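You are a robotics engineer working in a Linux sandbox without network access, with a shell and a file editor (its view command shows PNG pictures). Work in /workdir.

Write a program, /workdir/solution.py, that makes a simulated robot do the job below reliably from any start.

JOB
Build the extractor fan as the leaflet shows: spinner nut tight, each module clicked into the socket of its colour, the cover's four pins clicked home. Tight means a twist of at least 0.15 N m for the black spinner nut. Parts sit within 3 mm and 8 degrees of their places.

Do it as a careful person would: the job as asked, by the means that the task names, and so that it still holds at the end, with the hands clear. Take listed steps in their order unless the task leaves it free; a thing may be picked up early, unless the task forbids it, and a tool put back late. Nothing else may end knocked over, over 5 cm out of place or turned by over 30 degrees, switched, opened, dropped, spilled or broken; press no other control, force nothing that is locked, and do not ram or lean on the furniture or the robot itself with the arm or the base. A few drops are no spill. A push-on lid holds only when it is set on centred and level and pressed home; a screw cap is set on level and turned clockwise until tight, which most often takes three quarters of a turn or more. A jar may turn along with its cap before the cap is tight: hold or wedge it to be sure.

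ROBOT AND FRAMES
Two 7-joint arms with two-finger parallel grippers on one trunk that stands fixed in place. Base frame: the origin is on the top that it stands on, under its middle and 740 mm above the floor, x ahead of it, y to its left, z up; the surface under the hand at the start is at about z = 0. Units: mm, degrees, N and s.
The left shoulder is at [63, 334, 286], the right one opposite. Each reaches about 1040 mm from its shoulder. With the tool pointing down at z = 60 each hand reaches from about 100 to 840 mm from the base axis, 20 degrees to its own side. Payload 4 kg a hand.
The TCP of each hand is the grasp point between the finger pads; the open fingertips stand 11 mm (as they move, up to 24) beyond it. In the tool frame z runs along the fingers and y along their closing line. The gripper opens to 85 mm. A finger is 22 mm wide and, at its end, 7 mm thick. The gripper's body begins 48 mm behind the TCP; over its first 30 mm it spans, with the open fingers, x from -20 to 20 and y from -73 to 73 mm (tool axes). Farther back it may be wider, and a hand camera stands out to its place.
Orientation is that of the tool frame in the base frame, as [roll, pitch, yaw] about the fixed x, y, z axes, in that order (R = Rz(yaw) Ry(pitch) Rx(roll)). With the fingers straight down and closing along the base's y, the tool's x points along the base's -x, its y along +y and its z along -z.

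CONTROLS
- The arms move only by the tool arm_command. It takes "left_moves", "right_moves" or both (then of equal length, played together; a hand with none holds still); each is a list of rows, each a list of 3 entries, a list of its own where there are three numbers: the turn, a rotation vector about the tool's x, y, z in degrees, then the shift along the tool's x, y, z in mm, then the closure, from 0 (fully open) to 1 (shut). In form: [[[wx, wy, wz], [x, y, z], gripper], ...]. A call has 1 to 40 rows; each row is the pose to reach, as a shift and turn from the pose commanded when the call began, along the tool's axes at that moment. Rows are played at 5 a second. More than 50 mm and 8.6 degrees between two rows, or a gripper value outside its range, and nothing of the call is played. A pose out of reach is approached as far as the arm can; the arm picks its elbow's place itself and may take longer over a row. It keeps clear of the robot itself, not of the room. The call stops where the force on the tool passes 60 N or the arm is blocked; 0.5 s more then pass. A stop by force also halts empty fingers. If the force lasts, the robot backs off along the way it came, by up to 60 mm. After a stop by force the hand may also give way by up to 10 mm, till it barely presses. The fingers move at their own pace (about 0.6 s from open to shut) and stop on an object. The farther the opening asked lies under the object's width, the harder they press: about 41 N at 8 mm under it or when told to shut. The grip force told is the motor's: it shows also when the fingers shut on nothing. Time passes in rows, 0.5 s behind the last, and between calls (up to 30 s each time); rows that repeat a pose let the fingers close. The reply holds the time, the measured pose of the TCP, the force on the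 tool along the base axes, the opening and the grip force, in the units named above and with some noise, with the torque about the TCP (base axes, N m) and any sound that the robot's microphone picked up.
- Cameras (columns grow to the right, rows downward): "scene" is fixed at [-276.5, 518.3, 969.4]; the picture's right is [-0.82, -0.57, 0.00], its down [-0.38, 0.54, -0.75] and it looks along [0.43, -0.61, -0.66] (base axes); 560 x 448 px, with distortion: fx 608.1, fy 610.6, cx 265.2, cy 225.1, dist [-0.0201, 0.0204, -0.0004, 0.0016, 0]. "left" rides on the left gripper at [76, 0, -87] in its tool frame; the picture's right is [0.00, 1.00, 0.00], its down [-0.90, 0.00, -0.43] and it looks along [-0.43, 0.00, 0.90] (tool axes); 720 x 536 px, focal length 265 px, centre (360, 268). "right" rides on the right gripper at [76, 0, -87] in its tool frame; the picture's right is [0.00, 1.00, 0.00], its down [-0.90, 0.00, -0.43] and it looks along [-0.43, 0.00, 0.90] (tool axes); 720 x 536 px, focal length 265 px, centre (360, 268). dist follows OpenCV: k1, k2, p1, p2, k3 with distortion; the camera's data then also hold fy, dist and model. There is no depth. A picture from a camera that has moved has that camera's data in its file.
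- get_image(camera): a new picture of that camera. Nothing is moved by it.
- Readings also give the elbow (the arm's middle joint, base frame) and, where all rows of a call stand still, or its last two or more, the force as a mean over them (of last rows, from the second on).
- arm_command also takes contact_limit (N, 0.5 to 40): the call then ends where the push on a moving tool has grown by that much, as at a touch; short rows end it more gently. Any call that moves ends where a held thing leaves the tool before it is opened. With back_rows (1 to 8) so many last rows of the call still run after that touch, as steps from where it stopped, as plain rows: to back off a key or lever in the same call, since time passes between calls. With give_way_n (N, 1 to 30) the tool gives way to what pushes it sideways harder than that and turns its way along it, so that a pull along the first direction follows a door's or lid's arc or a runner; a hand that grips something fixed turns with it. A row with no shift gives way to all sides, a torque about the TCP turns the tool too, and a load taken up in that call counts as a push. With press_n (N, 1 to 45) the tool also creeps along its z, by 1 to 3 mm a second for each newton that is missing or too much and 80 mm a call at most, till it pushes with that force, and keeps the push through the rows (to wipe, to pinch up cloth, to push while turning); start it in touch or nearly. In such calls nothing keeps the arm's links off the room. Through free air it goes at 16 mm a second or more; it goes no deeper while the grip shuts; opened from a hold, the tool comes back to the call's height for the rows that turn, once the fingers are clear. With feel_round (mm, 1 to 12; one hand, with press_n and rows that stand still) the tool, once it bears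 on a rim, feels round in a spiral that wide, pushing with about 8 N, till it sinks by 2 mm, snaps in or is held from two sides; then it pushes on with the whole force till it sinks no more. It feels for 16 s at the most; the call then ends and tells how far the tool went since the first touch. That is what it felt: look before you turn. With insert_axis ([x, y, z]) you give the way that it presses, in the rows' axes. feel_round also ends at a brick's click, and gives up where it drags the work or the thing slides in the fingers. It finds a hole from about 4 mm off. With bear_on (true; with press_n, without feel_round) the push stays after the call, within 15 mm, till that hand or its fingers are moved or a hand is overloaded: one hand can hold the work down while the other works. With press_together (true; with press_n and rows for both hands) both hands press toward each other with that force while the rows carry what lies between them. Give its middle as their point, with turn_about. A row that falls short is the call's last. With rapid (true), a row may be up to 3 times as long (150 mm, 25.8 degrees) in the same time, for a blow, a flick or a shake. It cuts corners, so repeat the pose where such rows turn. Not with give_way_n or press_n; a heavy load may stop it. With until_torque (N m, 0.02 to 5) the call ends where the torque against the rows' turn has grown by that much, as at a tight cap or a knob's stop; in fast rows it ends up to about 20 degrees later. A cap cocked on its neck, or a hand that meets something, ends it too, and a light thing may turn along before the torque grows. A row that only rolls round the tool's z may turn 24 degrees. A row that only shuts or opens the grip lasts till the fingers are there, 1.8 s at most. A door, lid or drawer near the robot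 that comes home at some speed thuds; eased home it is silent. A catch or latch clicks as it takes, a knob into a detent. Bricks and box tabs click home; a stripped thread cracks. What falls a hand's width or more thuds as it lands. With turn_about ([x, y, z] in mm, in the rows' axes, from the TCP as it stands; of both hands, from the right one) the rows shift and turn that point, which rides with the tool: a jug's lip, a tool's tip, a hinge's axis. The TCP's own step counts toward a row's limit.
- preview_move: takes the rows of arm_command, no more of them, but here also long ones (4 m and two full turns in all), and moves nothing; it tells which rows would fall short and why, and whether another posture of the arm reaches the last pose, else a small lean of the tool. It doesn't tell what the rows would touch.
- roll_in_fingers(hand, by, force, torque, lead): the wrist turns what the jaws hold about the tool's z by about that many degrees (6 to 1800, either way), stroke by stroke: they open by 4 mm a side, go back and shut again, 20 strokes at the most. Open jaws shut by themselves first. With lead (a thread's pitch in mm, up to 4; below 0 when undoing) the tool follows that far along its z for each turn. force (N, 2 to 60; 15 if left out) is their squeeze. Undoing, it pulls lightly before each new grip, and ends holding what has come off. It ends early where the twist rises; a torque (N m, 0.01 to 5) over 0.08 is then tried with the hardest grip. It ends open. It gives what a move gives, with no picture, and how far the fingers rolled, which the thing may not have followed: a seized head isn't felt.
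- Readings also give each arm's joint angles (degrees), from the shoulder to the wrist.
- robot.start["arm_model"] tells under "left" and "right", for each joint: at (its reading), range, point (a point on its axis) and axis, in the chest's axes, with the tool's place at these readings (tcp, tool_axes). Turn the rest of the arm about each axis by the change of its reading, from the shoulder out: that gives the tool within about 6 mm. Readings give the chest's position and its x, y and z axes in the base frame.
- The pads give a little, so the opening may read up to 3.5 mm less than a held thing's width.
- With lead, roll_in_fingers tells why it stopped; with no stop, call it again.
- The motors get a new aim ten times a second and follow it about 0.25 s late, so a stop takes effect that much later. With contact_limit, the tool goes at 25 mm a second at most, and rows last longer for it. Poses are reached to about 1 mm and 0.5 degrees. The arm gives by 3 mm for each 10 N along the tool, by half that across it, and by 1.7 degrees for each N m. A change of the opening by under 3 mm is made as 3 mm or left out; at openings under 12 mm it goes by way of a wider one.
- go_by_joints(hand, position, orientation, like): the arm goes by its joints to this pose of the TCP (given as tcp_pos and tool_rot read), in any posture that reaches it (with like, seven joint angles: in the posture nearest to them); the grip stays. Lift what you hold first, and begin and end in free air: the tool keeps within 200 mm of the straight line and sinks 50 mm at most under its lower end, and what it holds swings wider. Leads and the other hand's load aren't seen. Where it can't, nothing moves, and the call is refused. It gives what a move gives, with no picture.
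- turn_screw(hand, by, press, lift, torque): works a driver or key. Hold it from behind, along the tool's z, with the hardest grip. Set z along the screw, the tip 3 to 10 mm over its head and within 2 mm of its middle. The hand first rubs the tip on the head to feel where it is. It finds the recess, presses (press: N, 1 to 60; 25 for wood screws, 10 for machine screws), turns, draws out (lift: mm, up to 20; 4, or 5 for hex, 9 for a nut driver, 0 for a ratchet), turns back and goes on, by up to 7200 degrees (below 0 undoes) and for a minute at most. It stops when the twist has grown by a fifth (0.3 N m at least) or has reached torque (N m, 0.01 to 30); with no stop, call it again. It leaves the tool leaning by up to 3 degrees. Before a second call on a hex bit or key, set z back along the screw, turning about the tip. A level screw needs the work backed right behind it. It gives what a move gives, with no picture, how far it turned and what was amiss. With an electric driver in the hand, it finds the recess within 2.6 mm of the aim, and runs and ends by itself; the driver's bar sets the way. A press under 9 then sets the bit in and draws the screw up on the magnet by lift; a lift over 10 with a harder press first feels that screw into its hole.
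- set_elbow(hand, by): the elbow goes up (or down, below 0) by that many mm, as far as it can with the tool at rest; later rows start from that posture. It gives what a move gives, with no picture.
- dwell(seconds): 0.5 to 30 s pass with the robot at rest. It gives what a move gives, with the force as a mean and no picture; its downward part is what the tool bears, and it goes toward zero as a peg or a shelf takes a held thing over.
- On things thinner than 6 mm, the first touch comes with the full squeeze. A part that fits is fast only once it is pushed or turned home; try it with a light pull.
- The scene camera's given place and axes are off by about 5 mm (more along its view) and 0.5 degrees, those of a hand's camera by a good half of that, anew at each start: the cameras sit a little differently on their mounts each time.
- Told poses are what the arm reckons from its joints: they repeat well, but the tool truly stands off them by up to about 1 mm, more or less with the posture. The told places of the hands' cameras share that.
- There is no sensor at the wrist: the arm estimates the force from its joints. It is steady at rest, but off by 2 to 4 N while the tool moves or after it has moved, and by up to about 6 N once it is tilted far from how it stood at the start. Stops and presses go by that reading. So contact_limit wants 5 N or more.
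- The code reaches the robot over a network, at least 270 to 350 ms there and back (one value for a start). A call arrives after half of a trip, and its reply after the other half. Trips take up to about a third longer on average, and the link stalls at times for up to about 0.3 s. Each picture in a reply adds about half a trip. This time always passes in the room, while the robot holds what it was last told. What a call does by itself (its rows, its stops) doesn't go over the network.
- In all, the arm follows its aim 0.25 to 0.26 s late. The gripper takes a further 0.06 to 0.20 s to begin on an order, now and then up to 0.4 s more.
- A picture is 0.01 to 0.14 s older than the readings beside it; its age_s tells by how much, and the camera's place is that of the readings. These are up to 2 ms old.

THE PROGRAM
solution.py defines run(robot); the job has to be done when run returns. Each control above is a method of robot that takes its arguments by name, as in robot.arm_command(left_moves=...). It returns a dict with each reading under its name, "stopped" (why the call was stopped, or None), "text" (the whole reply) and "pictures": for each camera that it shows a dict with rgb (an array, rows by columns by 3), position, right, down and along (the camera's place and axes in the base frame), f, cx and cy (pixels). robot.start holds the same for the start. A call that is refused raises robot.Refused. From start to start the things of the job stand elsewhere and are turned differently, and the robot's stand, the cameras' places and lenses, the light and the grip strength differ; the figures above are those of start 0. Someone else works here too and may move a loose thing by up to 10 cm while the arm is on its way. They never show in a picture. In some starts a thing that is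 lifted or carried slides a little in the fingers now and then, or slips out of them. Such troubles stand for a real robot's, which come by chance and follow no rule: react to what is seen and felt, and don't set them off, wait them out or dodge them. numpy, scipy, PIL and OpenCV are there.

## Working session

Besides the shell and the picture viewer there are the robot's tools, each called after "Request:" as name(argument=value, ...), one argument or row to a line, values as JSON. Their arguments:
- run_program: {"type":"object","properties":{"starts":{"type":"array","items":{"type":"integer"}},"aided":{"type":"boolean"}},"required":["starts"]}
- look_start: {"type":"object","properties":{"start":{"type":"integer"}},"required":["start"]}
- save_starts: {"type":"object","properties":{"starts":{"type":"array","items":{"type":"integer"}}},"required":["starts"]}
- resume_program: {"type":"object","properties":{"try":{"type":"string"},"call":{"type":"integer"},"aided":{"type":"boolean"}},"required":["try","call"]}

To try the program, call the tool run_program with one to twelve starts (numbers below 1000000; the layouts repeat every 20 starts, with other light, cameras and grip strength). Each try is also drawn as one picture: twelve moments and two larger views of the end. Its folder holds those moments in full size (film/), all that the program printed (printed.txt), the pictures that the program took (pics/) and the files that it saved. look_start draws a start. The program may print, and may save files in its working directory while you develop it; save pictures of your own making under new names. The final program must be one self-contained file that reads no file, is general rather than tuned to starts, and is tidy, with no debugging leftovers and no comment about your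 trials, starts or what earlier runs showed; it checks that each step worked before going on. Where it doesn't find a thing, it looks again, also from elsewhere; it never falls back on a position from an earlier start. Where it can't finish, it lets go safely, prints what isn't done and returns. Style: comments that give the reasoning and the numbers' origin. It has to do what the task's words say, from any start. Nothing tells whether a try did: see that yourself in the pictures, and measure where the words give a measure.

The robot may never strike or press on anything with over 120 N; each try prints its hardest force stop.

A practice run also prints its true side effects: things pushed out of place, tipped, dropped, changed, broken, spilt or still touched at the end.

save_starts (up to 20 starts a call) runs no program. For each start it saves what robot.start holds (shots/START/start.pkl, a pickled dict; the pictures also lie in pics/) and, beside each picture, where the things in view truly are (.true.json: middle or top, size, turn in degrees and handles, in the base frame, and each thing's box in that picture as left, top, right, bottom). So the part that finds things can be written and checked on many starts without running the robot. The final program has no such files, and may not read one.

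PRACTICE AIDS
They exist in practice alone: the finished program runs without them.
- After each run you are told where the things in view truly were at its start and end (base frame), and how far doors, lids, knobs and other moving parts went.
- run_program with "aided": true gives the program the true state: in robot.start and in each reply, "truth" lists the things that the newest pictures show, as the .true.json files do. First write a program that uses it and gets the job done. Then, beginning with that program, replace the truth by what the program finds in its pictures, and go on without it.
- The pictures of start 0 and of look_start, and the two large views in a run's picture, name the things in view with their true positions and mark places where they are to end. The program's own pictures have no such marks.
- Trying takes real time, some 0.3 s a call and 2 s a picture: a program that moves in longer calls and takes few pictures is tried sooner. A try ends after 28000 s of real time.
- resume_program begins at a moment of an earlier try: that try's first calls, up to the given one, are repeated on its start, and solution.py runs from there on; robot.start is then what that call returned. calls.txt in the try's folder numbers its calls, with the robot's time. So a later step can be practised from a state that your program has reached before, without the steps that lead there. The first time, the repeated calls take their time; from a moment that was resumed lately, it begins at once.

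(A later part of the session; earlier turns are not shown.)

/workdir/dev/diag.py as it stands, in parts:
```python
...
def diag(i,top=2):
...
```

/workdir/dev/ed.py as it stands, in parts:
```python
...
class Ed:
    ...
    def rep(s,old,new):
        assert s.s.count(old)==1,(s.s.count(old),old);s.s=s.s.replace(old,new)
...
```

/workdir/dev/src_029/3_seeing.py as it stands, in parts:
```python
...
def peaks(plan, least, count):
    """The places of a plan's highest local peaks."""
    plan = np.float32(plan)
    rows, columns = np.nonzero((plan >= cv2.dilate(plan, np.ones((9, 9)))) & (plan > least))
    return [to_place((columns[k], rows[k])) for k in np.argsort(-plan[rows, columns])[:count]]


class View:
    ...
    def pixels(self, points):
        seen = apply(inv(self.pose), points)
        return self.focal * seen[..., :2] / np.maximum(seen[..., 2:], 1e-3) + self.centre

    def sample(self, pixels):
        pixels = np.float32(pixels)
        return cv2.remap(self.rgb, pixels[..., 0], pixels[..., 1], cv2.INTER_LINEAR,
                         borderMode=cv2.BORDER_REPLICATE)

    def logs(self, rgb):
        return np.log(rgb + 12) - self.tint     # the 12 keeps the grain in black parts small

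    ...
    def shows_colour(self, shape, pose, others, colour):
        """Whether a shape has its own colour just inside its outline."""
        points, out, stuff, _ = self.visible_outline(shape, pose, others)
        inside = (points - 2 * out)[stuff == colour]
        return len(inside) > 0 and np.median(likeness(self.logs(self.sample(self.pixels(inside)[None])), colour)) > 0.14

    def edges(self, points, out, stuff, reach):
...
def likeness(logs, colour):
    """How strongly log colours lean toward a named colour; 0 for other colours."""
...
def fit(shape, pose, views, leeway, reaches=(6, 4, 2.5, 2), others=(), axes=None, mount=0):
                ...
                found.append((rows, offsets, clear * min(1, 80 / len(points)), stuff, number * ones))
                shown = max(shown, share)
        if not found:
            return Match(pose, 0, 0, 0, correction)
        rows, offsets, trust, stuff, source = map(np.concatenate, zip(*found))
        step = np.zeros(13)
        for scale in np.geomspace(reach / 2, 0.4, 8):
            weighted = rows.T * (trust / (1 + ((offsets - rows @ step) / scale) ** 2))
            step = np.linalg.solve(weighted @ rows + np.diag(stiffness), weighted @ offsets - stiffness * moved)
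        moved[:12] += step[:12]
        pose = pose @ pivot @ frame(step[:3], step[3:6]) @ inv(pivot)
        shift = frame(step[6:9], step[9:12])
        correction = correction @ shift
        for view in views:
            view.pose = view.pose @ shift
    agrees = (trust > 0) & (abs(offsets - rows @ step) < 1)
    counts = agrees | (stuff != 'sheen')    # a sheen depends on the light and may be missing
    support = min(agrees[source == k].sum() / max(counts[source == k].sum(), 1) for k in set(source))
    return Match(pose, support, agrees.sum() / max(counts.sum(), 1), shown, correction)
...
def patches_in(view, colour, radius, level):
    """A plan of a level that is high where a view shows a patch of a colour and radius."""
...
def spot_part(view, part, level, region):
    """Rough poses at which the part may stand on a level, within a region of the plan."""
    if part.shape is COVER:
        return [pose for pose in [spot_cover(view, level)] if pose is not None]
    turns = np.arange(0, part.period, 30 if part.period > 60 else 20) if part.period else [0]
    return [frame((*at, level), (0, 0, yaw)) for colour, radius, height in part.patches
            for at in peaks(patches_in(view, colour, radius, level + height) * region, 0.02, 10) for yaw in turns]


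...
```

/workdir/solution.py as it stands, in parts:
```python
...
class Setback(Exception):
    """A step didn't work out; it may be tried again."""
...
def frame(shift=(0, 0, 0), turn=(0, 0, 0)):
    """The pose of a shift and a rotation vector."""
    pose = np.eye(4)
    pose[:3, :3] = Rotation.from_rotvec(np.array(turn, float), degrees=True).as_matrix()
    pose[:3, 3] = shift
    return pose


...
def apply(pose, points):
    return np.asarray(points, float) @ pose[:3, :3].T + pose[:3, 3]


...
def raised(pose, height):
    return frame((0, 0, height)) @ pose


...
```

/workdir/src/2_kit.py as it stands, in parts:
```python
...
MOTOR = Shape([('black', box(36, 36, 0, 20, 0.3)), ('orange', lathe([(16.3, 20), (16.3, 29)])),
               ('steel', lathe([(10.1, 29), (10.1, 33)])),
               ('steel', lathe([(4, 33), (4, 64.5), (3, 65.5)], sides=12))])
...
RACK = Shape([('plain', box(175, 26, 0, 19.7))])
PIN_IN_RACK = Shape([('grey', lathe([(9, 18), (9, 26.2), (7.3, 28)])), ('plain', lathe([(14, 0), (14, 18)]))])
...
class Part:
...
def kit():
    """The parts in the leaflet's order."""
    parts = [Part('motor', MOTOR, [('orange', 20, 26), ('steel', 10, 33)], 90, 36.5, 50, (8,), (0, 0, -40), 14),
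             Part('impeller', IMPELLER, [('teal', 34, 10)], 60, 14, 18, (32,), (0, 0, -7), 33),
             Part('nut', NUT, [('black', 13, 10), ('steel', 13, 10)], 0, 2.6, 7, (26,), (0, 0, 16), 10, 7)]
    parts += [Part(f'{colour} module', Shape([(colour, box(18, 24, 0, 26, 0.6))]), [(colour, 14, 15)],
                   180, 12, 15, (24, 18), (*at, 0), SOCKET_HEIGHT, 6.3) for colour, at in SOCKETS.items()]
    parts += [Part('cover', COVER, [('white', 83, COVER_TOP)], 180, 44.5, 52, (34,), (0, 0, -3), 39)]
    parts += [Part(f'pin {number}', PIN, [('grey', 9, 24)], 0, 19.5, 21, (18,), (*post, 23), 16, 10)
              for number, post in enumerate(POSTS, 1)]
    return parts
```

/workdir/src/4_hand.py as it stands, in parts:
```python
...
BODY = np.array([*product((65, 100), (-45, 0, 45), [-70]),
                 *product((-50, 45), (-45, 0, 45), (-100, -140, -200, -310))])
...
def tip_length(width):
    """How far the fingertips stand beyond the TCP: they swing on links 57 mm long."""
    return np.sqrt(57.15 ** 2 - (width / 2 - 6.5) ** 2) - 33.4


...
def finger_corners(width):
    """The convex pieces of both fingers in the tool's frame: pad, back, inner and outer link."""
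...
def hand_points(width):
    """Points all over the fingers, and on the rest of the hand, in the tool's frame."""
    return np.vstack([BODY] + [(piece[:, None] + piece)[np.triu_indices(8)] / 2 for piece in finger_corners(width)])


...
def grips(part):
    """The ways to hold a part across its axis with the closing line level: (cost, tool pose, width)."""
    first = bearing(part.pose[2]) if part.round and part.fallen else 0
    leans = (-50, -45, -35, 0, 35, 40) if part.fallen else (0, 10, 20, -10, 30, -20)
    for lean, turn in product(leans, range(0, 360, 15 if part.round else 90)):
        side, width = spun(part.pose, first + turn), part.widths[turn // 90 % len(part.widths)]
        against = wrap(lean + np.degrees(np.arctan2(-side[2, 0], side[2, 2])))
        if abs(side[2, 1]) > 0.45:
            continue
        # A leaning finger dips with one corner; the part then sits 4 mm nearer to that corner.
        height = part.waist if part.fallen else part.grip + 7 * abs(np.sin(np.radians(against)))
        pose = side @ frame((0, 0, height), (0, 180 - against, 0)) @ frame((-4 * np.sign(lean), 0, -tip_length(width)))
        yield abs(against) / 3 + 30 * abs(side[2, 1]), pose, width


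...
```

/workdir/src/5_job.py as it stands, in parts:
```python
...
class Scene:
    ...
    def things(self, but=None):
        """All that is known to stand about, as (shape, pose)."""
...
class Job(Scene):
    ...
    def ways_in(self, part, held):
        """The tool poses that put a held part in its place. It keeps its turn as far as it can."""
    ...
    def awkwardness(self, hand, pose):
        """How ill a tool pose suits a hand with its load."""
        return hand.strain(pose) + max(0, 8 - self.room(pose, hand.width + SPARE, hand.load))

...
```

```bash
cd /workdir; sed -n 1,350p src/5_job.py
```

```text
# -------------------------------------------------------------------------------------- the job

GOOD = 0.6      # a thing counts as seen when this share of its outline lies on edges
TOUCH = 7       # N: the lightest push that stands out from the arm's own reading error
SPARE = 14      # the fingers open this much wider than what they go round
ATTEMPTS = 12   # for each part
SIDES = [(180, 25), (90, 25), (270, 25), (180, -35)]    # slanting views from all round: bearing, lean


def outside(corners, points):
    """How far each point lies outside the outline round some corners (below 0 inside)."""
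    sides = ConvexHull(corners).equations
    return (points[..., :2] @ sides[:, :2].T + sides[:, 2]).max(-1)


def rectangle_round(points):
    return cv2.boxPoints(cv2.minAreaRect(np.float32(points)))


class Scene:
    """What is known of the table, and the looking that it takes."""

    def __init__(self, robot):
        self.hands = [Hand(robot, 'left'), Hand(robot, 'right')]
        self.parts = kit()
        self.motor, self.impeller, self.nut, *_, self.cover = self.parts[:-len(POSTS)]
        self.housing = self.rack = None     # their poses
        self.board = None                   # its corners
        self.level = 9.0                    # the board's top; measured once the housing is found

    # ---- what stands where

    def things(self, but=None):
        """All that is known to stand about, as (shape, pose)."""
        things = [(HOUSING, self.housing), (RACK, self.rack)]
        for part in self.parts:
            carrier = next((hand for hand in self.hands if hand.load is part), None)
            if part is but:
                continue
            if carrier:
                things.append((part.shape, carrier.pose @ carrier.held))
            else:
                things.append((part.shape, part.pose if part.seat is None else self.housing @ part.seat))
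        return [(shape, pose) for shape, pose in things if pose is not None]

    def over_ground(self, points):
        """The points' heights over the board or, beside it, the table."""
        return points[:, 2] - np.where(outside(self.board, points) < 0, self.level, 0)

    def room(self, pose, width, but=None):
        """The gap that a hand has to all around it when it comes down to a pose."""
        points = apply(pose, hand_points(width))
        # The table is free from the board to the arms. What stands on the other sides isn't looked
        # at; it is taken to rise as steeply as the leaflet does.
        free = np.vstack([self.board, [(self.hands[0].shoulder[0], y) for y in self.board[:, 1]]])
        gaps = [(points[:, 2] / 2 + 16 - outside(free, points)).min(),
                self.over_ground(apply(pose, BODY)).min()]
        points = np.vstack([points + (0, 0, up) for up in (0, 15, 30)])
        return min(gaps + [shape.gap(apply(inv(where), points)) for shape, where in self.things(but)
                           if norm(where[:2, 3] - pose[:2, 3]) < 300])

    def place(self, part):
        """Where a part belongs. The shaft stands where the part before sits, within its play."""
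        below = {self.impeller: self.motor, self.nut: self.impeller}.get(part)
        at = apply(below.seat, (0, 0, below.height))[:2] if below else part.home[:2]
        return self.housing @ frame((*at, part.home[2]))

    def misfit(self, part):
        """How far a part is from its place: sideways, upward, and in degrees."""
        off = inv(self.place(part)) @ part.pose
        turn = abs(wrap(yaw_of(off), part.period)) if part.period else 0
        return norm(off[:2, 3]), off[2, 3], max(turn, tilt_of(off))

    def free_spot(self, part):
        """The place on the board with the most room round it."""
        places = PLAN_PLACES[::10, ::10].reshape(-1, 2)
        places = places[outside(self.board, places) < -40]
        others = [(shape, inv(pose)) for shape, pose in self.things(but=part)]
        return max(places, key=lambda at: min([-outside(self.board, at)] + [
            shape.gap(apply(back, [(*at, self.level + 10)])) for shape, back in others]))

    # ---- getting about

    def other(self, hand):
        return self.hands[hand is self.hands[0]]

    def make_way(self, hand, point):
        """Takes a hand off to its own side of a point; the robot doesn't keep the two hands apart."""
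        if hand.outward * (hand.pose[1, 3] - point[1]) < 330:
            y = np.clip(point[1] + hand.outward * 410, hand.shoulder[1] - 500, hand.shoulder[1] + 500)
            self.travel(hand, hand.rest(y), alone=False)

    def travel(self, hand, goal, alone=True):
        """Takes a hand up, over everything and down to a goal; the other makes way first."""
        if alone:
            self.make_way(self.other(hand), min((goal[:3, 3], apply(goal, (0, 0, -WRIST))),
                                                key=lambda point: hand.outward * point[1]))
        lowest = hand_points(hand.width)
        if hand.load:
            lowest = np.vstack([lowest, apply(hand.held, hand.load.shape.corners)])
        clear = self.level + PLATE_HEIGHT + BUILT_HEIGHT + 10
        up, over = (raised(pose, max(0, clear - apply(pose, lowest)[:, 2].min())) for pose in (hand.pose, goal))
        if near(up, over, 6, 6):
            hand.move(goal, pace=25)
            return
        if abs(hand.joints[2]) > 25:
            hand.move(up, pace=25)
            hand.raise_elbow()
        if not hand.load:
            hand.move(up, over, goal, pace=45)
            return
        hand.move(up, over, pace=25)
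        if over[2, 3] > goal[2, 3] + 1 and hand.lower(over[2, 3] - goal[2, 3], 12, pace=5):
            raise Setback(f'the {hand.load.name} met something on its way down')

    def untwist(self, hand):
        """Takes an arm back into its plain posture if work close to the trunk has wound it up."""
        if abs(hand.joints[2]) > 65 or abs(hand.joints[4]) > 120:
            with suppress(Setback):     # the work can go on with a twisted arm, only less well
                self.travel(hand, raised(hand.rest(hand.shoulder[1]), 100))
                hand.unwind()

    def look_at(self, target, distance, hand=None, around=180, lean=0, only=False):
        """A view of a point from about the given side and lean, by the given hand if it can."""
        # The camera's axis slants back toward the fingers; along this ray the point shows above them.
        ray = np.array([-np.sin(np.radians(9)), 0, np.cos(np.radians(9))])
        target, ways = np.asarray(target, float), []
        for one, turn, extra, farther in product([hand] if only else self.hands, range(-90, 91, 30),
                                                 range(-30, 31, 10), (1, 1.2, 1.5)):
            pose = tool_pose(target, one.bearing(target) + around + turn, np.clip(lean + extra, -45, 40))
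            pose = pose @ frame(-farther * distance * ray - CAMERA)
            reluctance = 5 * (one is not hand) if hand else norm(one.pose[:2, 3] - target[:2]) / 250
            ways.append((one.strain(pose) + abs(turn) / 25 + abs(extra) / 7 + 10 * farther + reluctance,
                         one, pose))
        for cost, one, pose in sorted(ways, key=lambda way: way[0]):
            if cost < np.inf and (self.board is None or self.room(pose, 60) > 5):
                try:
                    self.travel(one, pose)
                except Setback:
                    if not near(one.pose, pose, 30, 20):    # a picture from nearly there does as well
                        raise
                view = one.look()
                self.untwist(one)
                return view
        raise Setback(f'no hand can look at {target.round()}')

    # ---- finding the housing

    def track(self, *views, leeway=5):
        """Updates the housing's pose, for it slides a little whenever it is worked on."""
        shape, within = (HOUSING, np.eye(4)) if self.cover.seat is None else (COVER, self.cover.seat)
        others = [thing for thing in self.things() if thing[0] not in (shape, HOUSING)]
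        match = fit(shape, self.housing @ within, views, (leeway, leeway, 1, 0, 0, 4),
                    (2 * leeway, 1.2 * leeway, 0.6 * leeway, 2), others)
        if match.support < GOOD:
            raise Setback('the housing is not where it was')
        self.housing = match.pose @ inv(within)

    def find_housing(self):
        """Searches the table in front of both arms."""
        for around, y in product((180, 110), (-200, 100, -450)):
            view = self.look_at((300, y, 0), 400, around=around)
            guess = spot_housing(view, self.level + PLATE_HEIGHT)
            if guess is not None:
                match = fit(HOUSING, guess, [view], (8, 8, 4, 0, 0, 5), (8, 5, 3, 2))
                if match.support > GOOD:
                    self.housing = match.pose
                    return
        raise Setback('the housing was not found')

    def calibrate(self, hand):
        """Finds how the camera sits on its mount: seen from all sides, the housing must agree."""
        views = [self.look_at(self.housing[:3, 3], 200, hand, around, lean, only=True)
                 for around, lean in ((265, 0), (180, 25), (95, 0))]
        match = fit(HOUSING, self.housing, views, (8, 8, 5, 0, 0, 4), (10, 6, 4, 3, 2, 2),
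                    mount=(3, 3, 5, 0.4, 0.4, 0.4))
        if match.support < GOOD:
            raise Setback(f'the {hand.side} camera could not be calibrated')
        hand.mount, self.housing = hand.mount @ match.mount, match.pose
        self.level = self.housing[2, 3] - PLATE_HEIGHT

    def survey(self):
        """Finds the housing and the board, calibrates both cameras and notes where the parts are."""
        self.find_housing()
        views = []
        for hand in self.hands:
            self.calibrate(hand)
            views.append(self.look_at(self.housing[:3, 3] + (0, hand.outward * 190, 0), 300, hand))
        self.board = rectangle_round(spot_board(views, self.level))
        for view in views:
            self.note(view, self.parts)
        if self.cover.pose is not None:     # it may hide one end of the board
            self.board = rectangle_round([*self.board, *apply(self.cover.pose, COVER.corners)[:, :2]])
        self.search(self.parts)
        row = [part.pose[:2, 3] for part in self.parts if part.shape is PIN and part.pose is not None]
        if len(row) == len(POSTS):      # the rack runs along the pins
            along = max((pin - row[0] for pin in row), key=norm)
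            self.rack = frame((*np.mean(row, axis=0), self.level), (0, 0, bearing(along)))

    # ---- finding the parts

    def recognise(self, view, part, expected=None):
        """The part's pose if a view shows it standing on the board or in the rack, or None."""
        shape, level = (PIN_IN_RACK, self.level + 2) if part.shape is PIN else (part.shape, self.level)
        others = [thing for thing in self.things(but=part) if thing[0] is not RACK or shape is not PIN_IN_RACK]
        best, found = -np.inf, None
        for guess in spot_part(view, part, level, outside(self.board, PLAN_PLACES) < 10):
            if any(other.gap(apply(inv(where) @ guess, [part.middle])) < 3 for other, where in others):
                continue
            close = [thing for thing in others if norm(thing[1][:2, 3] - guess[:2, 3]) < 200]
            match = fit(shape, guess, [view], (6, 6, 1, 0, 0, 15), (8, 6, 4, 2.5, 2), close)
            # The pins are all alike; the one meant is the nearest.
            score = match.support - (0 if expected is None else norm((guess - expected)[:2, 3]) / 100)
            if (match.shown > 0.6 and match.support > GOOD + 0.1 and score > best
                    and view.shows_colour(shape, match.pose, close, part.colour)):
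                best, found = score, match.pose
        return found

    def plausibility(self, views, part, match, others):
        """How well a part's fitted pose agrees with the views and with what it can rest on."""
        corners, tilt = apply(match.pose, part.shape.corners), tilt_of(match.pose)
        placed = norm((match.pose - self.place(part))[:2, 3]) < 12
        gaps = [self.over_ground(corners).min()]
        for other, where in others:     # it can reach into another thing only at a hole for it
            gap = other.gap(apply(inv(where), corners))
            gaps.append(max(gap, 0) if tilt < 35 and (placed or other is RACK) else gap)
        score = match.overall * min(1, 0.5 + match.shown) - 0.04 * max(0, abs(min(gaps)) - 2)
        # Its two ends look much alike, so it counts that it stands upright, or as it was left.
        score += 0.05 * (tilt < 10)
        if part.pose is not None and norm((part.pose - match.pose)[:2, 3]) < 25:
            score += 0.1 * (part.pose[:3, 2] @ match.pose[:3, 2] > 0.8)
        if not part.round:      # a module
            score += 0.2 * lettering(views, part, match.pose)
        return score

    def make_out(self, views, part, region):
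        """How sure it is that several views show the part, any way up in a region, and its pose."""
        others = self.things(but=part)
        guesses = [raised(self.place(part), up) for up in {0, part.loose, part.entry}]
        if part is self.cover:
            guesses += [guess for view, pose in product(views, [*guesses, frame((0, 0, self.level))])
                        for guess in spot_part(view, part, pose[2, 3], region)]
        else:
            levels = np.arange(6, self.level + PLATE_HEIGHT + BUILT_HEIGHT, 8)
            guesses += spot_fallen(views, part, levels, region)
        if part.pose is not None:
            guesses.append(part.pose)
        twins = [apply(where, part.middle) for other, where in others if other is part.shape]
        best, found = 0, None
        for guess in guesses:
            middle = apply(guess, part.middle)
            if not plan_value(region, middle) or any(norm(twin - middle) < 14 for twin in twins):
                continue
            close = [thing for thing in others if norm(thing[1][:2, 3] - guess[:2, 3]) < 170]
            match = fit(part.shape, guess, views, (5, 5, 5, 10, 10, 20), (9, 6, 3.5, 2), close,
                        frame(middle))
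            score = self.plausibility(views, part, match, close)
            if score > best and sum(view.shows_colour(part.shape, match.pose, close, part.colour)
                                    for view in views) > 1:
                best, found = score, match.pose
        return best, found

    def examine(self, part):
        """Makes out from all sides how a part lies that has been handled. Gives the region looked at."""
        target = apply(part.pose, part.middle)
        if norm(target[:2] - self.housing[:2, 3]) < 110:
            target[2] = max(target[2], self.housing[2, 3] + 20)
        # One hand takes all the views, for the two arms disagree by a millimetre or two.
        hand = min(self.hands, key=lambda hand: norm(hand.shoulder - target))
        views = []
        for side in SIDES:
            with suppress(Setback):     # close to the trunk, one side may be out of reach
                views.append(self.look_at(target, 190 + part.patches[0][1], hand, *side, only=True))
        if len(views) < len(SIDES) - 1:
            raise Setback(f'the {part.name} cannot be seen from enough sides')
        region = norm(PLAN_PLACES - target[:2], axis=-1) < 90
        score, pose = self.make_out(views, part, region)
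        part.pose = pose if score > GOOD else None
        return region

    def note(self, view, parts):
        for part in parts:
            if part.pose is None:
                part.pose = self.recognise(view, part)

    def search(self, parts):
        """Looks over the whole board for missing parts, stretch by stretch. Gives each stretch's views."""
        middle = self.board.mean(0)
        length = max(np.diff(self.board[:3], axis=0), key=norm)
        stretches = {share: [] for share in (-0.35, 0, 0.35)}
        for (around, lean), share in product(SIDES, stretches):
            if any(part.pose is None for part in parts):
                view = self.look_at((*(middle + share * length), self.level), 300, None, around, lean / 2)
                stretches[share].append(view)
                self.note(view, parts)
        return stretches.values()

    def sight(self, part):
        """Finds a part anew, for it may have been moved or have fallen. Gives a close view of it."""
        unseen = outside(self.board, PLAN_PLACES) < 200
        for _ in range(4):
            stretches = self.search([part])
            if part.pose is None:
                part.upset = True
                _, part.pose = max((self.make_out(views, part, unseen) for views in stretches),
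                                   key=lambda seen: seen[0])
            if part.pose is not None and part.upset:
                unseen &= ~self.examine(part)
            if part.pose is not None:
                expected = apply(part.pose, (0, 0, part.height))
                view = self.look_at(expected, 215, self.best_grip(part)[0], only=True)
                if part.upset:
                    return view
                part.pose = self.recognise(view, part, part.pose)
                if part.pose is not None and norm(part.pose[:2, 3] - expected[:2]) < 50:
                    return view
        raise Setback(f'the {part.name} was not found')

    def inspect(self, hand, *parts):
        """Measures from two viewpoints how parts sit in their places."""
        top = apply(self.place(parts[0]), (0, 0, parts[0].height))
        at_hand = norm(hand.pose[:2, 3] - top[:2]) < 30
        views = [hand.look() if at_hand else self.look_at(top, 190, hand, around=240),
                 self.look_at(top, 190, hand, lean=15)]
        if self.cover not in parts:
            self.track(*views)
        for part in parts:
            others = [] if part is self.cover else self.things(but=part)
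            match = fit(part.shape, part.pose, views, (2, 2, 3, 2, 2, 8), (9, 6, 4, 2.5, 2), others)
            if match.support < GOOD - 0.1:
                raise Setback(f'the {part.name} is not seen in its place')
            part.pose = match.pose


class Job(Scene):
    """The handwork."""

    # ---- choosing a grip

    def ways_in(self, part, held):
        """The tool poses that put a held part in its place. It keeps its turn as far as it can."""
        place = self.place(part)
        if part.period:
            off = yaw_of(part.pose) - yaw_of(place)
            lead = 2.5 * (part is self.impeller)    # the nut will drag it back by about as much
            return [spun(place, off - wrap(off, part.period) + lead) @ inv(held)]
        return [spun(place, yaw) @ inv(held) for yaw in range(0, 360, 15)]

    def ways_down(self, part, held, spot):
        """The tool poses that stand a held part on a spot of the board, or else lay it on its side."""
```

```bash
cd /workdir; sed -n 351,700p src/5_job.py; cat dev/hook.py
```

```text
        lean = lean_against(held)
        if abs(lean) > 60 or part.shape is PIN:
            lean = np.clip(lean - np.copysign(90, lean), -55, 40)
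        points = np.vstack([apply(held, part.shape.corners), *finger_corners(max(part.widths))])
        poses = [tool_pose((*spot, 0), yaw, lean) for yaw in range(0, 360, 15)]
        return [raised(pose, self.level - apply(pose, points)[:, 2].min()) for pose in poses]

    def best_grip(self, part):
        """The hand, tool pose and width by which a part is best taken and brought on."""
        spot = self.free_spot(part) if part.fallen else None
        best = (np.inf, None)
        for (cost, pose, width), hand in product(grips(part), self.hands):
            held = inv(pose) @ part.pose
            cost += hand.strain(pose)
            if cost < best[0]:
                ways = self.ways_in(part, held) if part.goes_in(held) else self.ways_down(part, held, spot)
                cost += min(map(hand.strain, ways))
            if cost < best[0]:
                cost += max(0, 8 - self.room(pose, width + SPARE, but=part)) ** 2 / 4
            if cost < best[0]:
                best = (cost, (hand, pose, width))
        if best[1] is None:
            raise Setback(f'the {part.name} is out of reach')
        return best[1]

    def awkwardness(self, hand, pose):
        """How ill a tool pose suits a hand with its load."""
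        return hand.strain(pose) + max(0, 8 - self.room(pose, hand.width + SPARE, hand.load))

    # ---- taking and leaving

    def take(self, part, view):
        """Grips a part that a view has just shown, and lifts it. Gives the hand that holds it."""
        hand, grip, width = self.best_grip(part)
        self.make_way(self.other(hand), self.housing[:3, 3])
        within = inv(part.pose) @ grip
        hover = (apply(part.pose, part.shape.corners)[:, 2].max() + 15
                 - apply(grip, np.vstack(finger_corners(width)))[:, 2].min())
        hand.closure = 1 - (width + SPARE) / 85
        self.travel(hand, raised(grip, hover))
        views, others = [view, hand.look()], self.things(but=part)
        shape, axes = part.shape, frame(apply(part.pose, part.middle))
        if shape is PIN and not part.fallen:
            shape, others = PIN_IN_RACK, [thing for thing in others if thing[0] not in (RACK, COVER)]
        match = fit(shape, part.pose, views, (3, 3, 1, 0, 0, 5), others=others, axes=axes)
        if match.support < GOOD - 0.2:      # from so near, glare and the hand's shadow take some edges
            raise Setback(f'the {part.name} is no longer where it was seen')
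        part.pose = fit(shape, match.pose, views[1:], (1, 1, 0, 0, 0, 2), (3, 2), others, axes).pose
        grip = part.pose @ within
        hand.move(raised(grip, hover - 8), pace=6)
        # The tips must pass the middle of a round thing that lies on its side, or it squirts out.
        hand.lower(hand.pose[2, 3] - grip[2, 3] + 4 * (part.fallen and part.round), TOUCH, pace=4)
        part.upset = True
        if hand.pose[2, 3] > grip[2, 3] + 3:
            hand.balked.append(grip)
            raise Setback(f'the fingers met something over the {part.name}')
        hand.open_to(0)
        if abs(hand.width - width) > 3.5:
            raise Setback(f'the fingers closed on {hand.width:.0f} mm, not on the {part.name}')
        hand.load, hand.held, hand.heard = part, inv(hand.pose) @ part.pose, ''
        hand.held[1, 3] = 0     # the jaws have centred it
        hand.rise(22, pace=6)
        return hand

    def let_go(self, hand):
        part = hand.load
        part.pose = hand.pose @ hand.held
        hand.open_to(hand.width + SPARE)
        hand.rise(part.height - part.grip + 22)

    def set_down(self, hand):
        """Sets the held part down: a pin in the hole that it came from, if any, else on a free spot."""
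        def next_grip(way):
            return min(cost + one.strain(grip) for (cost, grip, _), one
                       in product(grips(replace(part, pose=way @ hand.held)), self.hands))

        part = hand.load
        ways = self.ways_down(part, hand.held, self.free_spot(part))
        if part.shape is PIN and not part.fallen:
            ways = [spun(part.pose, yaw) @ inv(hand.held) for yaw in range(0, 360, 15)]
        self.travel(hand, raised(min(ways, key=lambda way: self.awkwardness(hand, way) + next_grip(way)), 22))
        hand.lower(27, TOUCH)
        self.let_go(hand)

    # ---- setting a part in

    def check_load(self, hand, view):
        """Measures how the part lies in the fingers now: it may have slid or swung between the pads."""
        def fitted(leeway, reaches):
            return fit(part.shape, guess, [view], (*leeway, twist), reaches, self.things(but=part), pads)

        part, guess = hand.load, hand.pose @ hand.held
        pads = tool_pose(apply(hand.pose, (0, 0, tip_length(hand.width) - 4)), yaw_of(hand.pose))
        twist = 0 if not part.period else 5 if part.round else 1
        match = fitted((0.5, 0.5, 0.4, 0, 0), (3, 2))
        # One picture can't tell lower from farther ahead, but things slide down, not sideways or up.
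        slid = fitted((0.4, 0.4, 2, 0, 0), (9, 6, 4, 2.5, 2))
        if slid.pose[2, 3] < guess[2, 3] - 1.5 and slid.support > match.support - 0.05:
            match = slid
        # A part that stood upright was gripped just as planned, so a swing needs strong evidence.
        swung = fitted((3, 0.5, 3, 0.5, 5), (14, 9, 6, 4, 2.5, 2))
        if swung.support > match.support + (0 if part.fallen else 0.4):
            match = swung
        if match.support > GOOD:    # else, as with the black nut in shade, touch has to tell
            hand.held = inv(hand.pose) @ match.pose

    def set_in(self, hand):
        """Carries the held part to its place and lowers it until it rests there."""
        def goal(height):
            return raised(self.ways_in(part, hand.held)[way], height)

        def height():
            return (inv(self.place(part)) @ hand.pose @ hand.held)[2, 3]

        part = hand.load
        way = np.argmin([self.awkwardness(hand, raised(pose, part.loose)) for pose in self.ways_in(part, hand.held)])
        self.travel(hand, goal(part.entry + 14))
        for aside in [(0, 0), (0, 0), (1, 0), (-1, 0), (0, 1), (0, -1)]:
            for over in (6, 3):
                view = hand.look()
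                self.check_load(hand, view)
                if part is not self.cover:      # the cover hides the housing, which was measured just before
                    self.track(view)
                hand.move(frame((*aside, 0)) @ goal(part.entry + over), pace=6)
            hand.lower(height() - part.loose + 5, TOUCH)
            if part.loose + 2 < height() < (part.entry + part.loose) / 2:
                hand.lower(height() - part.loose + 10, 15)      # it is deep in its guide, but sticks
            if height() < part.loose + 2.5:
                return
            hand.rise(part.entry + 10 - height(), pace=6)
        raise Setback(f'the {part.name} does not go in')

    def press(self, part):
        """Presses a part home with shut fingertips, harder each time, until it has clicked."""
        def goal(yaw, lean):
            # Pressed a little toward the middle, the housing can't tip off its blocks.
            top = apply(self.housing, (*np.multiply(part.home[:2], 0.98), part.home[2] + part.height))
            return tool_pose(top, yaw, lean) @ frame((0, 0, -tip_length(0)))

        def cost(hand, yaw, lean):
            return hand.strain(goal(yaw, lean)) + lean + norm(hand.pose[:2, 3] - self.housing[:2, 3]) / 400

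        ways = product(self.hands, yaw_of(self.housing) + np.arange(0, 360, 90), (0, 5))
        hand, *posture = min(ways, key=lambda way: cost(*way))
        hand.closure, hand.heard = 1.0, ''
        self.travel(hand, raised(goal(*posture), part.loose + 15))
        self.track(hand.look())
        hand.move(raised(goal(*posture), part.loose + 4), pace=6)
        # One that has clicked in the fingers only needs seating.
        for force in (14,) if part.clicked else (22, 31, 40):
            # The arm gives by up to 0.6 mm for each newton.
            hand.lower(hand.pose[2, 3] - goal(*posture)[2, 3] + 0.7 * force, force)
            if part.clicked or 'snap' in hand.heard:
                break
        else:
            hand.play([hand.aim] * 10, press_n=45)
            hand.play([raised(hand.aim, 30)] * 2)   # so much of the way back only takes the push off
        part.clicked |= 'snap' in hand.heard
        part.pose = self.place(part)
        hand.rise(25)
        return hand

    # ---- the nut

    def run_down(self, hand):
        """Screws the held nut nearly home; a tight one would take the loose housing along."""
        self.nut.pose = raised(self.place(self.nut), 1.3)
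        hand.roll((self.nut.loose - 0.9) / THREAD_PITCH * 360)
        hand.open_to(44)
        hand.rise(45)

    def true_up(self, hand):
        """Turns the impeller back into line, if the work on the nut has turned it."""
        impeller = self.impeller
        turned = wrap(yaw_of(impeller.pose) - yaw_of(self.housing), impeller.period)
        if abs(turned) > 3:
            hub = apply(self.place(impeller), (0, 0, impeller.grip + tip_length(32)))
            hand.closure = 1 - 48 / 85
            self.travel(hand, raised(tool_pose(hub, hand.bearing(hub) + 180), 40))
            hand.lower(40, TOUCH, pace=4)
            hand.open_to(0)
            hand.move(spun(hand.aim, turned))       # the tool's z points down
            hand.open_to(48)
            hand.rise(45)

    def hold_housing(self, hand):
        """Grips a post from outside, leaning far over to leave the shaft to the other hand."""
        def grip(post):
            inward = bearing(self.housing[:3, :3] @ (*np.negative(post), 0))
            return tool_pose(apply(self.housing, (*post, 24)), inward, 38) @ frame((0, 0, -12))

        post = min(POSTS, key=lambda at: abs(wrap(yaw_of(grip(at)) + 90 * hand.outward)))
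        hand.closure = 1 - 36 / 85
        self.travel(hand, grip(post) @ frame((0, 0, -60)), alone=False)
        self.track(hand.look())
        hand.move(grip(post) @ frame((0, 0, -20)), pace=10)
        hand.move(grip(post), pace=6)
        hand.open_to(0)
        if abs(hand.width - 15) > 3.5:
            raise Setback('the post was not caught')

    def tighten(self):
        """Turns the nut tight, stroke by stroke, while the other hand holds the housing."""
        def grip(hand):
            # The strokes run from this yaw 70 degrees on, with the camera away from the holding hand.
            top = apply(self.place(nut), (0, 0, nut.grip + max(height, 1) + tip_length(26)))
            return tool_pose(top, 145 + 90 * hand.outward)

        nut, height = self.nut, 0
        hand = min(self.hands, key=lambda hand: hand.strain(grip(hand)))
        holder = self.other(hand)
        self.impeller.pose = self.housing @ self.impeller.seat
        self.inspect(hand, nut, self.impeller)
        height = self.misfit(nut)[1]
        self.true_up(hand)
        hand.closure = 1 - 44 / 85
        self.travel(hand, raised(grip(hand), 70))
        self.hold_housing(holder)
        self.track(hand.look())
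        hand.move(raised(grip(hand), 20), pace=10)
        tight = 0
        for _ in range(int((height + 3) / THREAD_PITCH * 360 / 70)):
            hand.move(grip(hand), pace=6)
            # 0.4 N m leaves a margin over the 0.15 asked for; a second stop shows that it holds.
            tight = tight + 1 if hand.roll(70, torque=0.4) else 0
            height -= THREAD_PITCH * 70 / 360
            if tight == 2:
                break
        nut.pose = self.place(nut)
        hand.open_to(44)
        hand.rise(45)
        self.withdraw(holder)
        self.make_way(holder, self.housing[:3, 3])
        if not tight:
            raise Setback('the nut did not come tight')
        return hand

    # ---- the whole

    def bring(self, part, afresh):
        """Brings a part to its place. One that is there is left, unless afresh and it is still loose."""
        if part is self.cover and not part.upset:
            self.track(self.look_at(self.housing[:3, 3], 200, self.hands[1]))
        view = self.sight(part)
        aside, height, turn = self.misfit(part)
        fast = part.loose and height < part.loose - 1.5     # pulling it would lift the whole fan
        if aside < 3 and height < part.loose + 2.5 and turn < 8 and (fast or not afresh):
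            return self.hands[0]
        hand = self.take(part, view)
        if not part.goes_in(hand.held):
            raise Setback(f'the {part.name} has to be turned over first')
        self.set_in(hand)
        if part is self.nut:
            self.run_down(hand)
            return hand
        if part.loose and not part.fallen:
            hand.lower(part.loose + 8, 15)      # well within what the fingers hold by friction
        part.clicked = part.loose > 0 and 'snap' in hand.heard
        self.let_go(hand)
        return hand

    def fit_part(self, part, afresh):
        """Brings a part, fastens it and makes sure of it: by its click, or else by sight."""
        hand = None if part.clicked else self.bring(part, afresh)
        if part is self.nut:
            hand = self.tighten()
        elif part.loose:
            hand = self.press(part)
        if not part.clicked:
            self.inspect(hand, part)
            aside, height, turn = self.misfit(part)
            if np.hypot(aside, height) > 2.3 or turn > 6:   # a margin on the 3 mm and 8 degrees asked for
                raise Setback(f'the {part.name} sits {np.hypot(aside, height):.1f} mm and {turn:.0f} degrees off')
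        part.seat = inv(self.housing) @ part.pose
        if part is self.cover:      # from here on its holes stand for the posts
            part.seat = spun(frame(part.home), yaw_of(part.seat) - wrap(yaw_of(part.seat), 180))
            self.housing = part.pose @ inv(part.seat)

    def withdraw(self, hand):
        """Lets an empty hand out of whatever it has come against."""
        if hand.closure == 1 and hand.width > 3:
            hand.open_to(hand.width + 20)
        if hand.pose[2, 3] < self.level + PLATE_HEIGHT + BUILT_HEIGHT + 30:
            with suppress(Setback):     # where the arm can't go that far back, it can still go up
                hand.move(hand.pose @ frame((0, 0, -60)), pace=10)

    def recover(self):
        """Frees both hands after a setback and makes sure of the housing."""
        for hand in self.hands:
            if not hand.load:
                self.withdraw(hand)
        for hand in sorted(self.hands, key=lambda hand: hand.load is not None):
            if hand.load:
                self.set_down(hand)
            self.untwist(hand)
        cover = self.cover
        if cover.seat is None and cover.pose is not None and norm((cover.pose - self.housing)[:2, 3]) < 120:
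            return      # it hides the housing
        try:
            self.track(self.look_at(self.housing[:3, 3], 230), leeway=12)
        except Setback:
            self.find_housing()

    def persist(self, name, step):
        """Tries a step, which is told the attempt's number, until it works. Tells whether it did."""
        for attempt in range(ATTEMPTS):
            try:
                if attempt and self.board is not None:
                    self.recover()
                step(attempt)
                return True
            except Setback as setback:
                print(f'{name}: {setback}')
        return False

    def clear_hands(self, attempt):
        for hand in self.hands:
            if hand.load:
                self.set_down(hand)
            self.withdraw(hand)
        for hand in self.hands:
            self.make_way(hand, self.housing[:3, 3])

    def build(self):
        if self.persist('survey', lambda attempt: self.survey()):
            for part in self.parts:
                if not self.persist(part.name, lambda attempt: self.fit_part(part, attempt % 2 == 0)):
                    break
                print(f'{part.name}: fitted')
            self.persist('clearing the hands', self.clear_hands)
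        left = [part.name for part in self.parts if part.seat is None]
        print(f'Not fitted: {", ".join(left)}.' if left else 'The fan is built.')


def run(robot):
    Job(robot).build()


# ======== development only
import re as _re, pickle as _pk, time as _t, traceback as _tb, inspect as _in
_LOG=[];_CUR=[];_run=run;_fit=fit
def _load(d):
    import glob,os
    d='/workdir/runs/'+d;L=_pk.load(open(d+'/x_log.pkl','rb'))
    fs=iter([f for f in sorted(glob.glob(d+'/pics/*.png'),key=lambda f:int(os.path.basename(f).split('_')[0])) if not os.path.basename(f).startswith('000')])
    for m,kw,rep in L[1:]:
        for c,p in rep['pictures'].items():
            if 'file' not in p: p['file']=next(fs)
    return L
_print=print;_TXT=[]
def print(*a,**k):
    if not _RESUME or len(_LOG)>_RESUME[1]:
        t=' '.join(map(str,a));_TXT.append(t)
        if not t.startswith(('#',' ')) and not t.endswith(': fitted'): _print(f'[{len(_LOG)-1}]',t)
class _Rec:
    def __init__(s,r):
        s.r=r;s.start=r.start;s.Refused=r.Refused;s.n=0;s.old=[]
        if _RESUME:
            s.old=_load(_RESUME[0])[:_RESUME[1]+1];s.start=s.old[0][2]
        _LOG.append(('start',{},s.start))
    def __getattr__(s,k):
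        def f(**kw):
            if s.n+1<len(s.old):
                s.n+=1;m,_,rep=s.old[s.n];assert m==k,('diverged',s.n,m,k)
                for p in rep['pictures'].values(): p['rgb']=cv2.imread(p['file'])[...,::-1].copy()
                _LOG.append((k,kw,rep));return rep
            rep=_inject(s.r,k,kw);_LOG.append((k,kw,rep));s.n+=1
            if k!='get_image':
                a=kw.get('hand') or ('left' if 'left_moves' in kw else 'right')
                who=[x.function for x in _in.stack(0)[1:7] if x.function not in('play','call')]
                extra=' '.join(l for l in rep['text'].split('\n') if not l.startswith(('left_','right_','chest','time_s','left joints','right joints')))
                extra=_re.sub(r'(left|right) joints allow a turn.*?\]','',extra).strip()
                extra=_re.sub(r'stops so far.*? N','',extra).replace('the force on the tool changed by as much as was asked','touch').replace("; the commanded pose now lies on the row's line, as far along as the tool got",'')
                print(f"#{s.n} {rep['time_s']} {a[0]} {'<'.join(who[:3])} {rep[a+'_tcp_pos']} y{wrap(rep[a+'_tool_rot'][2]+180):.0f} w{rep[a+'_grip_width']} F{rep[a+'_wrist_force']} q{[round(x) for x in rep[a+'_joint angles']]} {kw.get('contact_limit','')} {extra[:200]}")
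            else:
                for t in rep.get('truth') or []:
                    if _CUR and _CUR[-1] in t['name'].split() and t.get('centre') and (_CUR[-1]!='pin' or t['centre'][2] not in(25,90)): print('      true',t['name'][:12],t['centre'],'yaw',t.get('yaw'),'tilt',t.get('tilt'))
            return rep
        return f
_DROP={};_JOB=[];_ji=Job.__init__
def _init(self,r): _JOB.append(self);_ji(self,r)
Job.__init__=_init
def _inject(r,k,kw):
    """recovery practice: open the fingers after so many carried rows"""
    if k=='arm_command' and len(kw)==1:
        (key,rows),=kw.items();h=_JOB[0].hands[key[0]=='r']
        if h.load and h.load.name in _DROP and rows[0][2]>0.99:
            left=_DROP[h.load.name];_DROP[h.load.name]-=len(rows)
            if left<len(rows):
                del _DROP[h.load.name];o=max(0,1-(h.width+10)/85)
                rep=r.arm_command(**{key:rows[:left]+[[a,b,o] for a,b,_ in (rows+rows[-1:]*4)[left:left+3]]})
                rep=r.arm_command(**{key:[[[0,0,0],[0,0,0],1.0]]*5})
                print('drop',h.load.name,'at',np.round(rep[h.side+'_tcp_pos']))
                return {**rep,'stopped':'the held thing left the tool'}
    return getattr(r,k)(**kw)
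def _name(sh):
    return next((k for k,v in globals().items() if v is sh),sh.stuff[0])
def fit(shape,pose,views,*a,**k):
    m=_fit(shape,pose,views,*a,**k);who=_in.stack(0)[1].function
    if who not in('recognise','make_out'):
        print(f"   fit {who} {_name(shape)} n{len(_LOG)-1} sup {m.support:.2f} shown {m.shown:.2f} at {m.pose[:3,3].round(1)} yaw {yaw_of(m.pose):.1f} tilt {tilt_of(m.pose):.1f} moved {(m.pose[:3,3]-pose[:3,3]).round(1)}",
              *([m.mount[:3,3].round(1),turn_of(m.mount).round(2)] if k.get('mount') else []))
    return m
_rec=Job.recognise
def _recognise(self,view,part,*a,**k):
    r=_rec(self,view,part,*a,**k)
    if r is not None: print(f"   recognised {part.name} n{len(_LOG)-1} at {r[:3,3].round(1)} yaw {yaw_of(r):.1f} tilt {tilt_of(r):.0f}")
    return r
Job.recognise=_recognise
_mo=Job.make_out
def _make_out(self,views,part,region):
    s,r=_mo(self,views,part,region)
    print(f"   made out {part.name} n{len(_LOG)-1} score {s:.2f}",*([] if r is None else [apply(r,(0,0,part.height/2)).round(1),f"tilt {tilt_of(r):.0f} axis {bearing(r[:3,2]):.0f}"]))
    return s,r
Job.make_out=_make_out
_fp=Job.fit_part
def _fit_part(self,part,*a):
    _CUR.append(part.name.split()[0]);return _fp(self,part,*a)
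Job.fit_part=_fit_part
def run(robot):
    t=_t.time();r=_Rec(robot)
    try: _run(r)
    except Exception: print(_tb.format_exc()[-900:])
    finally:
        _pk.dump([(k,kw,{**rep,'pictures':{c:{a:b for a,b in p.items() if a!='rgb'} for c,p in rep['pictures'].items()}}) for k,kw,rep in _LOG],open('x_log.pkl','wb'))
        print('real',round(_t.time()-t),'cpu',round(_t.process_time()),'fitted',sum(x.endswith(': fitted') for x in _TXT));open('log.txt','w').write('\n'.join(_TXT)+'\n')
```

```bash
cd /workdir; awk 'length>110{print FILENAME":"FNR": "length}' src/*.py; cat dev/ed.py; python -m pyflakes dev/sol.py 2>&1 | head; which pylint flake8 pycodestyle ruff
```

```text
src/2_kit.py:99: 112
src/3_seeing.py:101: 120
src/3_seeing.py:182: 112
src/3_seeing.py:267: 114
src/4_hand.py:34: 116
src/4_hand.py:53: 119
src/5_job.py:102: 112
src/5_job.py:205: 111
src/5_job.py:466: 117
src/5_job.py:623: 114
"""tiny editing helpers"""
class Ed:
    def __init__(s,name): s.p='/workdir/src/'+name;s.s=open(s.p).read()
    def __enter__(s): return s
    def __exit__(s,t,*a):
        if t is None: open(s.p,'w').write(s.s)
    def rep(s,old,new):
        assert s.s.count(old)==1,(s.s.count(old),old);s.s=s.s.replace(old,new)
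    def between(s,a,b,new):
        assert s.s.count(a)==1,(s.s.count(a),a)
        i=s.s.index(a);j=s.s.index(b,i) if b else len(s.s);s.s=s.s[:i]+new+s.s[j:]
python3.13: No module named pyflakeswhich: no pylint in (/usr/local/sbin:/usr/local/bin:/usr/sbin:/usr/bin:/sbin:/bin)
which: no flake8 in (/usr/local/sbin:/usr/local/bin:/usr/sbin:/usr/bin:/sbin:/bin)
which: no pycodestyle in (/usr/local/sbin:/usr/local/bin:/usr/sbin:/usr/bin:/sbin:/bin)
which: no ruff in (/usr/local/sbin:/usr/local/bin:/usr/sbin:/usr/bin:/sbin:/bin)
```

```bash
cd /workdir/dev; cp -r ../src src_031pre; cat > e31.py <<'EOF'
from ed import Ed
with Ed('2_kit.py') as e:
    e.rep("""    parts = [Part('motor', MOTOR, [('orange', 20, 26), ('steel', 10, 33)], 90, 36.5, 50, (8,), (0, 0, -40), 14),
""","""    parts = [Part('motor', MOTOR, [('orange', 20, 26), ('steel', 10, 33)], 90, 36.5, 50, (8,),
                  (0, 0, -40), 14),
""")
with Ed('3_seeing.py') as e:
    e.rep("""        return len(inside) > 0 and np.median(likeness(self.logs(self.sample(self.pixels(inside)[None])), colour)) > 0.14
""","""        if len(inside) == 0:
            return False
        return np.median(likeness(self.logs(self.sample(self.pixels(inside)[None])), colour)) > 0.14
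""")
    e.rep("""            step = np.linalg.solve(weighted @ rows + np.diag(stiffness), weighted @ offsets - stiffness * moved)
""","""            step = np.linalg.solve(weighted @ rows + np.diag(stiffness),
                                   weighted @ offsets - stiffness * moved)
""")
    e.rep("""    return [frame((*at, level), (0, 0, yaw)) for colour, radius, height in part.patches
            for at in peaks(patches_in(view, colour, radius, level + height) * region, 0.02, 10) for yaw in turns]
""","""    spots = [at for colour, radius, height in part.patches
             for at in peaks(patches_in(view, colour, radius, level + height) * region, 0.02, 10)]
    return [frame((*at, level), (0, 0, yaw)) for at in spots for yaw in turns]
""")
with Ed('4_hand.py') as e:
    e.rep("""    return np.vstack([BODY] + [(piece[:, None] + piece)[np.triu_indices(8)] / 2 for piece in finger_corners(width)])
""","""    midpoints = [(piece[:, None] + piece)[np.triu_indices(8)] / 2 for piece in finger_corners(width)]
    return np.vstack([BODY, *midpoints])
""")
    e.rep("""        pose = side @ frame((0, 0, height), (0, 180 - against, 0)) @ frame((-4 * np.sign(lean), 0, -tip_length(width)))
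        yield abs(against) / 3 + 30 * abs(side[2, 1]), pose, width
""","""        tips = side @ frame((0, 0, height), (0, 180 - against, 0))
        pose = tips @ frame((-4 * np.sign(lean), 0, -tip_length(width)))
        yield abs(against) / 3 + 30 * abs(side[2, 1]), pose, width
""")
with Ed('5_job.py') as e:
    e.rep("""        up, over = (raised(pose, max(0, clear - apply(pose, lowest)[:, 2].min())) for pose in (hand.pose, goal))
""","""        up, over = (raised(pose, max(0, clear - apply(pose, lowest)[:, 2].min()))
                    for pose in (hand.pose, goal))
""")
    e.rep("""        others = [thing for thing in self.things(but=part) if thing[0] is not RACK or shape is not PIN_IN_RACK]
""","""        others = [thing for thing in self.things(but=part)
                  if thing[0] is not RACK or shape is not PIN_IN_RACK]
""")
    e.rep("""        way = np.argmin([self.awkwardness(hand, raised(pose, part.loose)) for pose in self.ways_in(part, hand.held)])
""","""        way = np.argmin([self.awkwardness(hand, raised(pose, part.loose))
                         for pose in self.ways_in(part, hand.held)])
""")
    e.rep("""            if np.hypot(aside, height) > 2.3 or turn > 6:   # a margin on the 3 mm and 8 degrees asked for
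                raise Setback(f'the {part.name} sits {np.hypot(aside, height):.1f} mm and {turn:.0f} degrees off')
""","""            off = np.hypot(aside, height)
            if off > 2.3 or turn > 6:       # a margin on the 3 mm and 8 degrees asked for
                raise Setback(f'the {part.name} sits {off:.1f} mm and {turn:.0f} degrees off')
""")
EOF
python e31.py; cd ..; awk 'length>110{print FILENAME":"FNR": "length}' src/*.py; dev/build.sh; cp solution.py dev/sol031.py
```

```text
1550 solution.py
```

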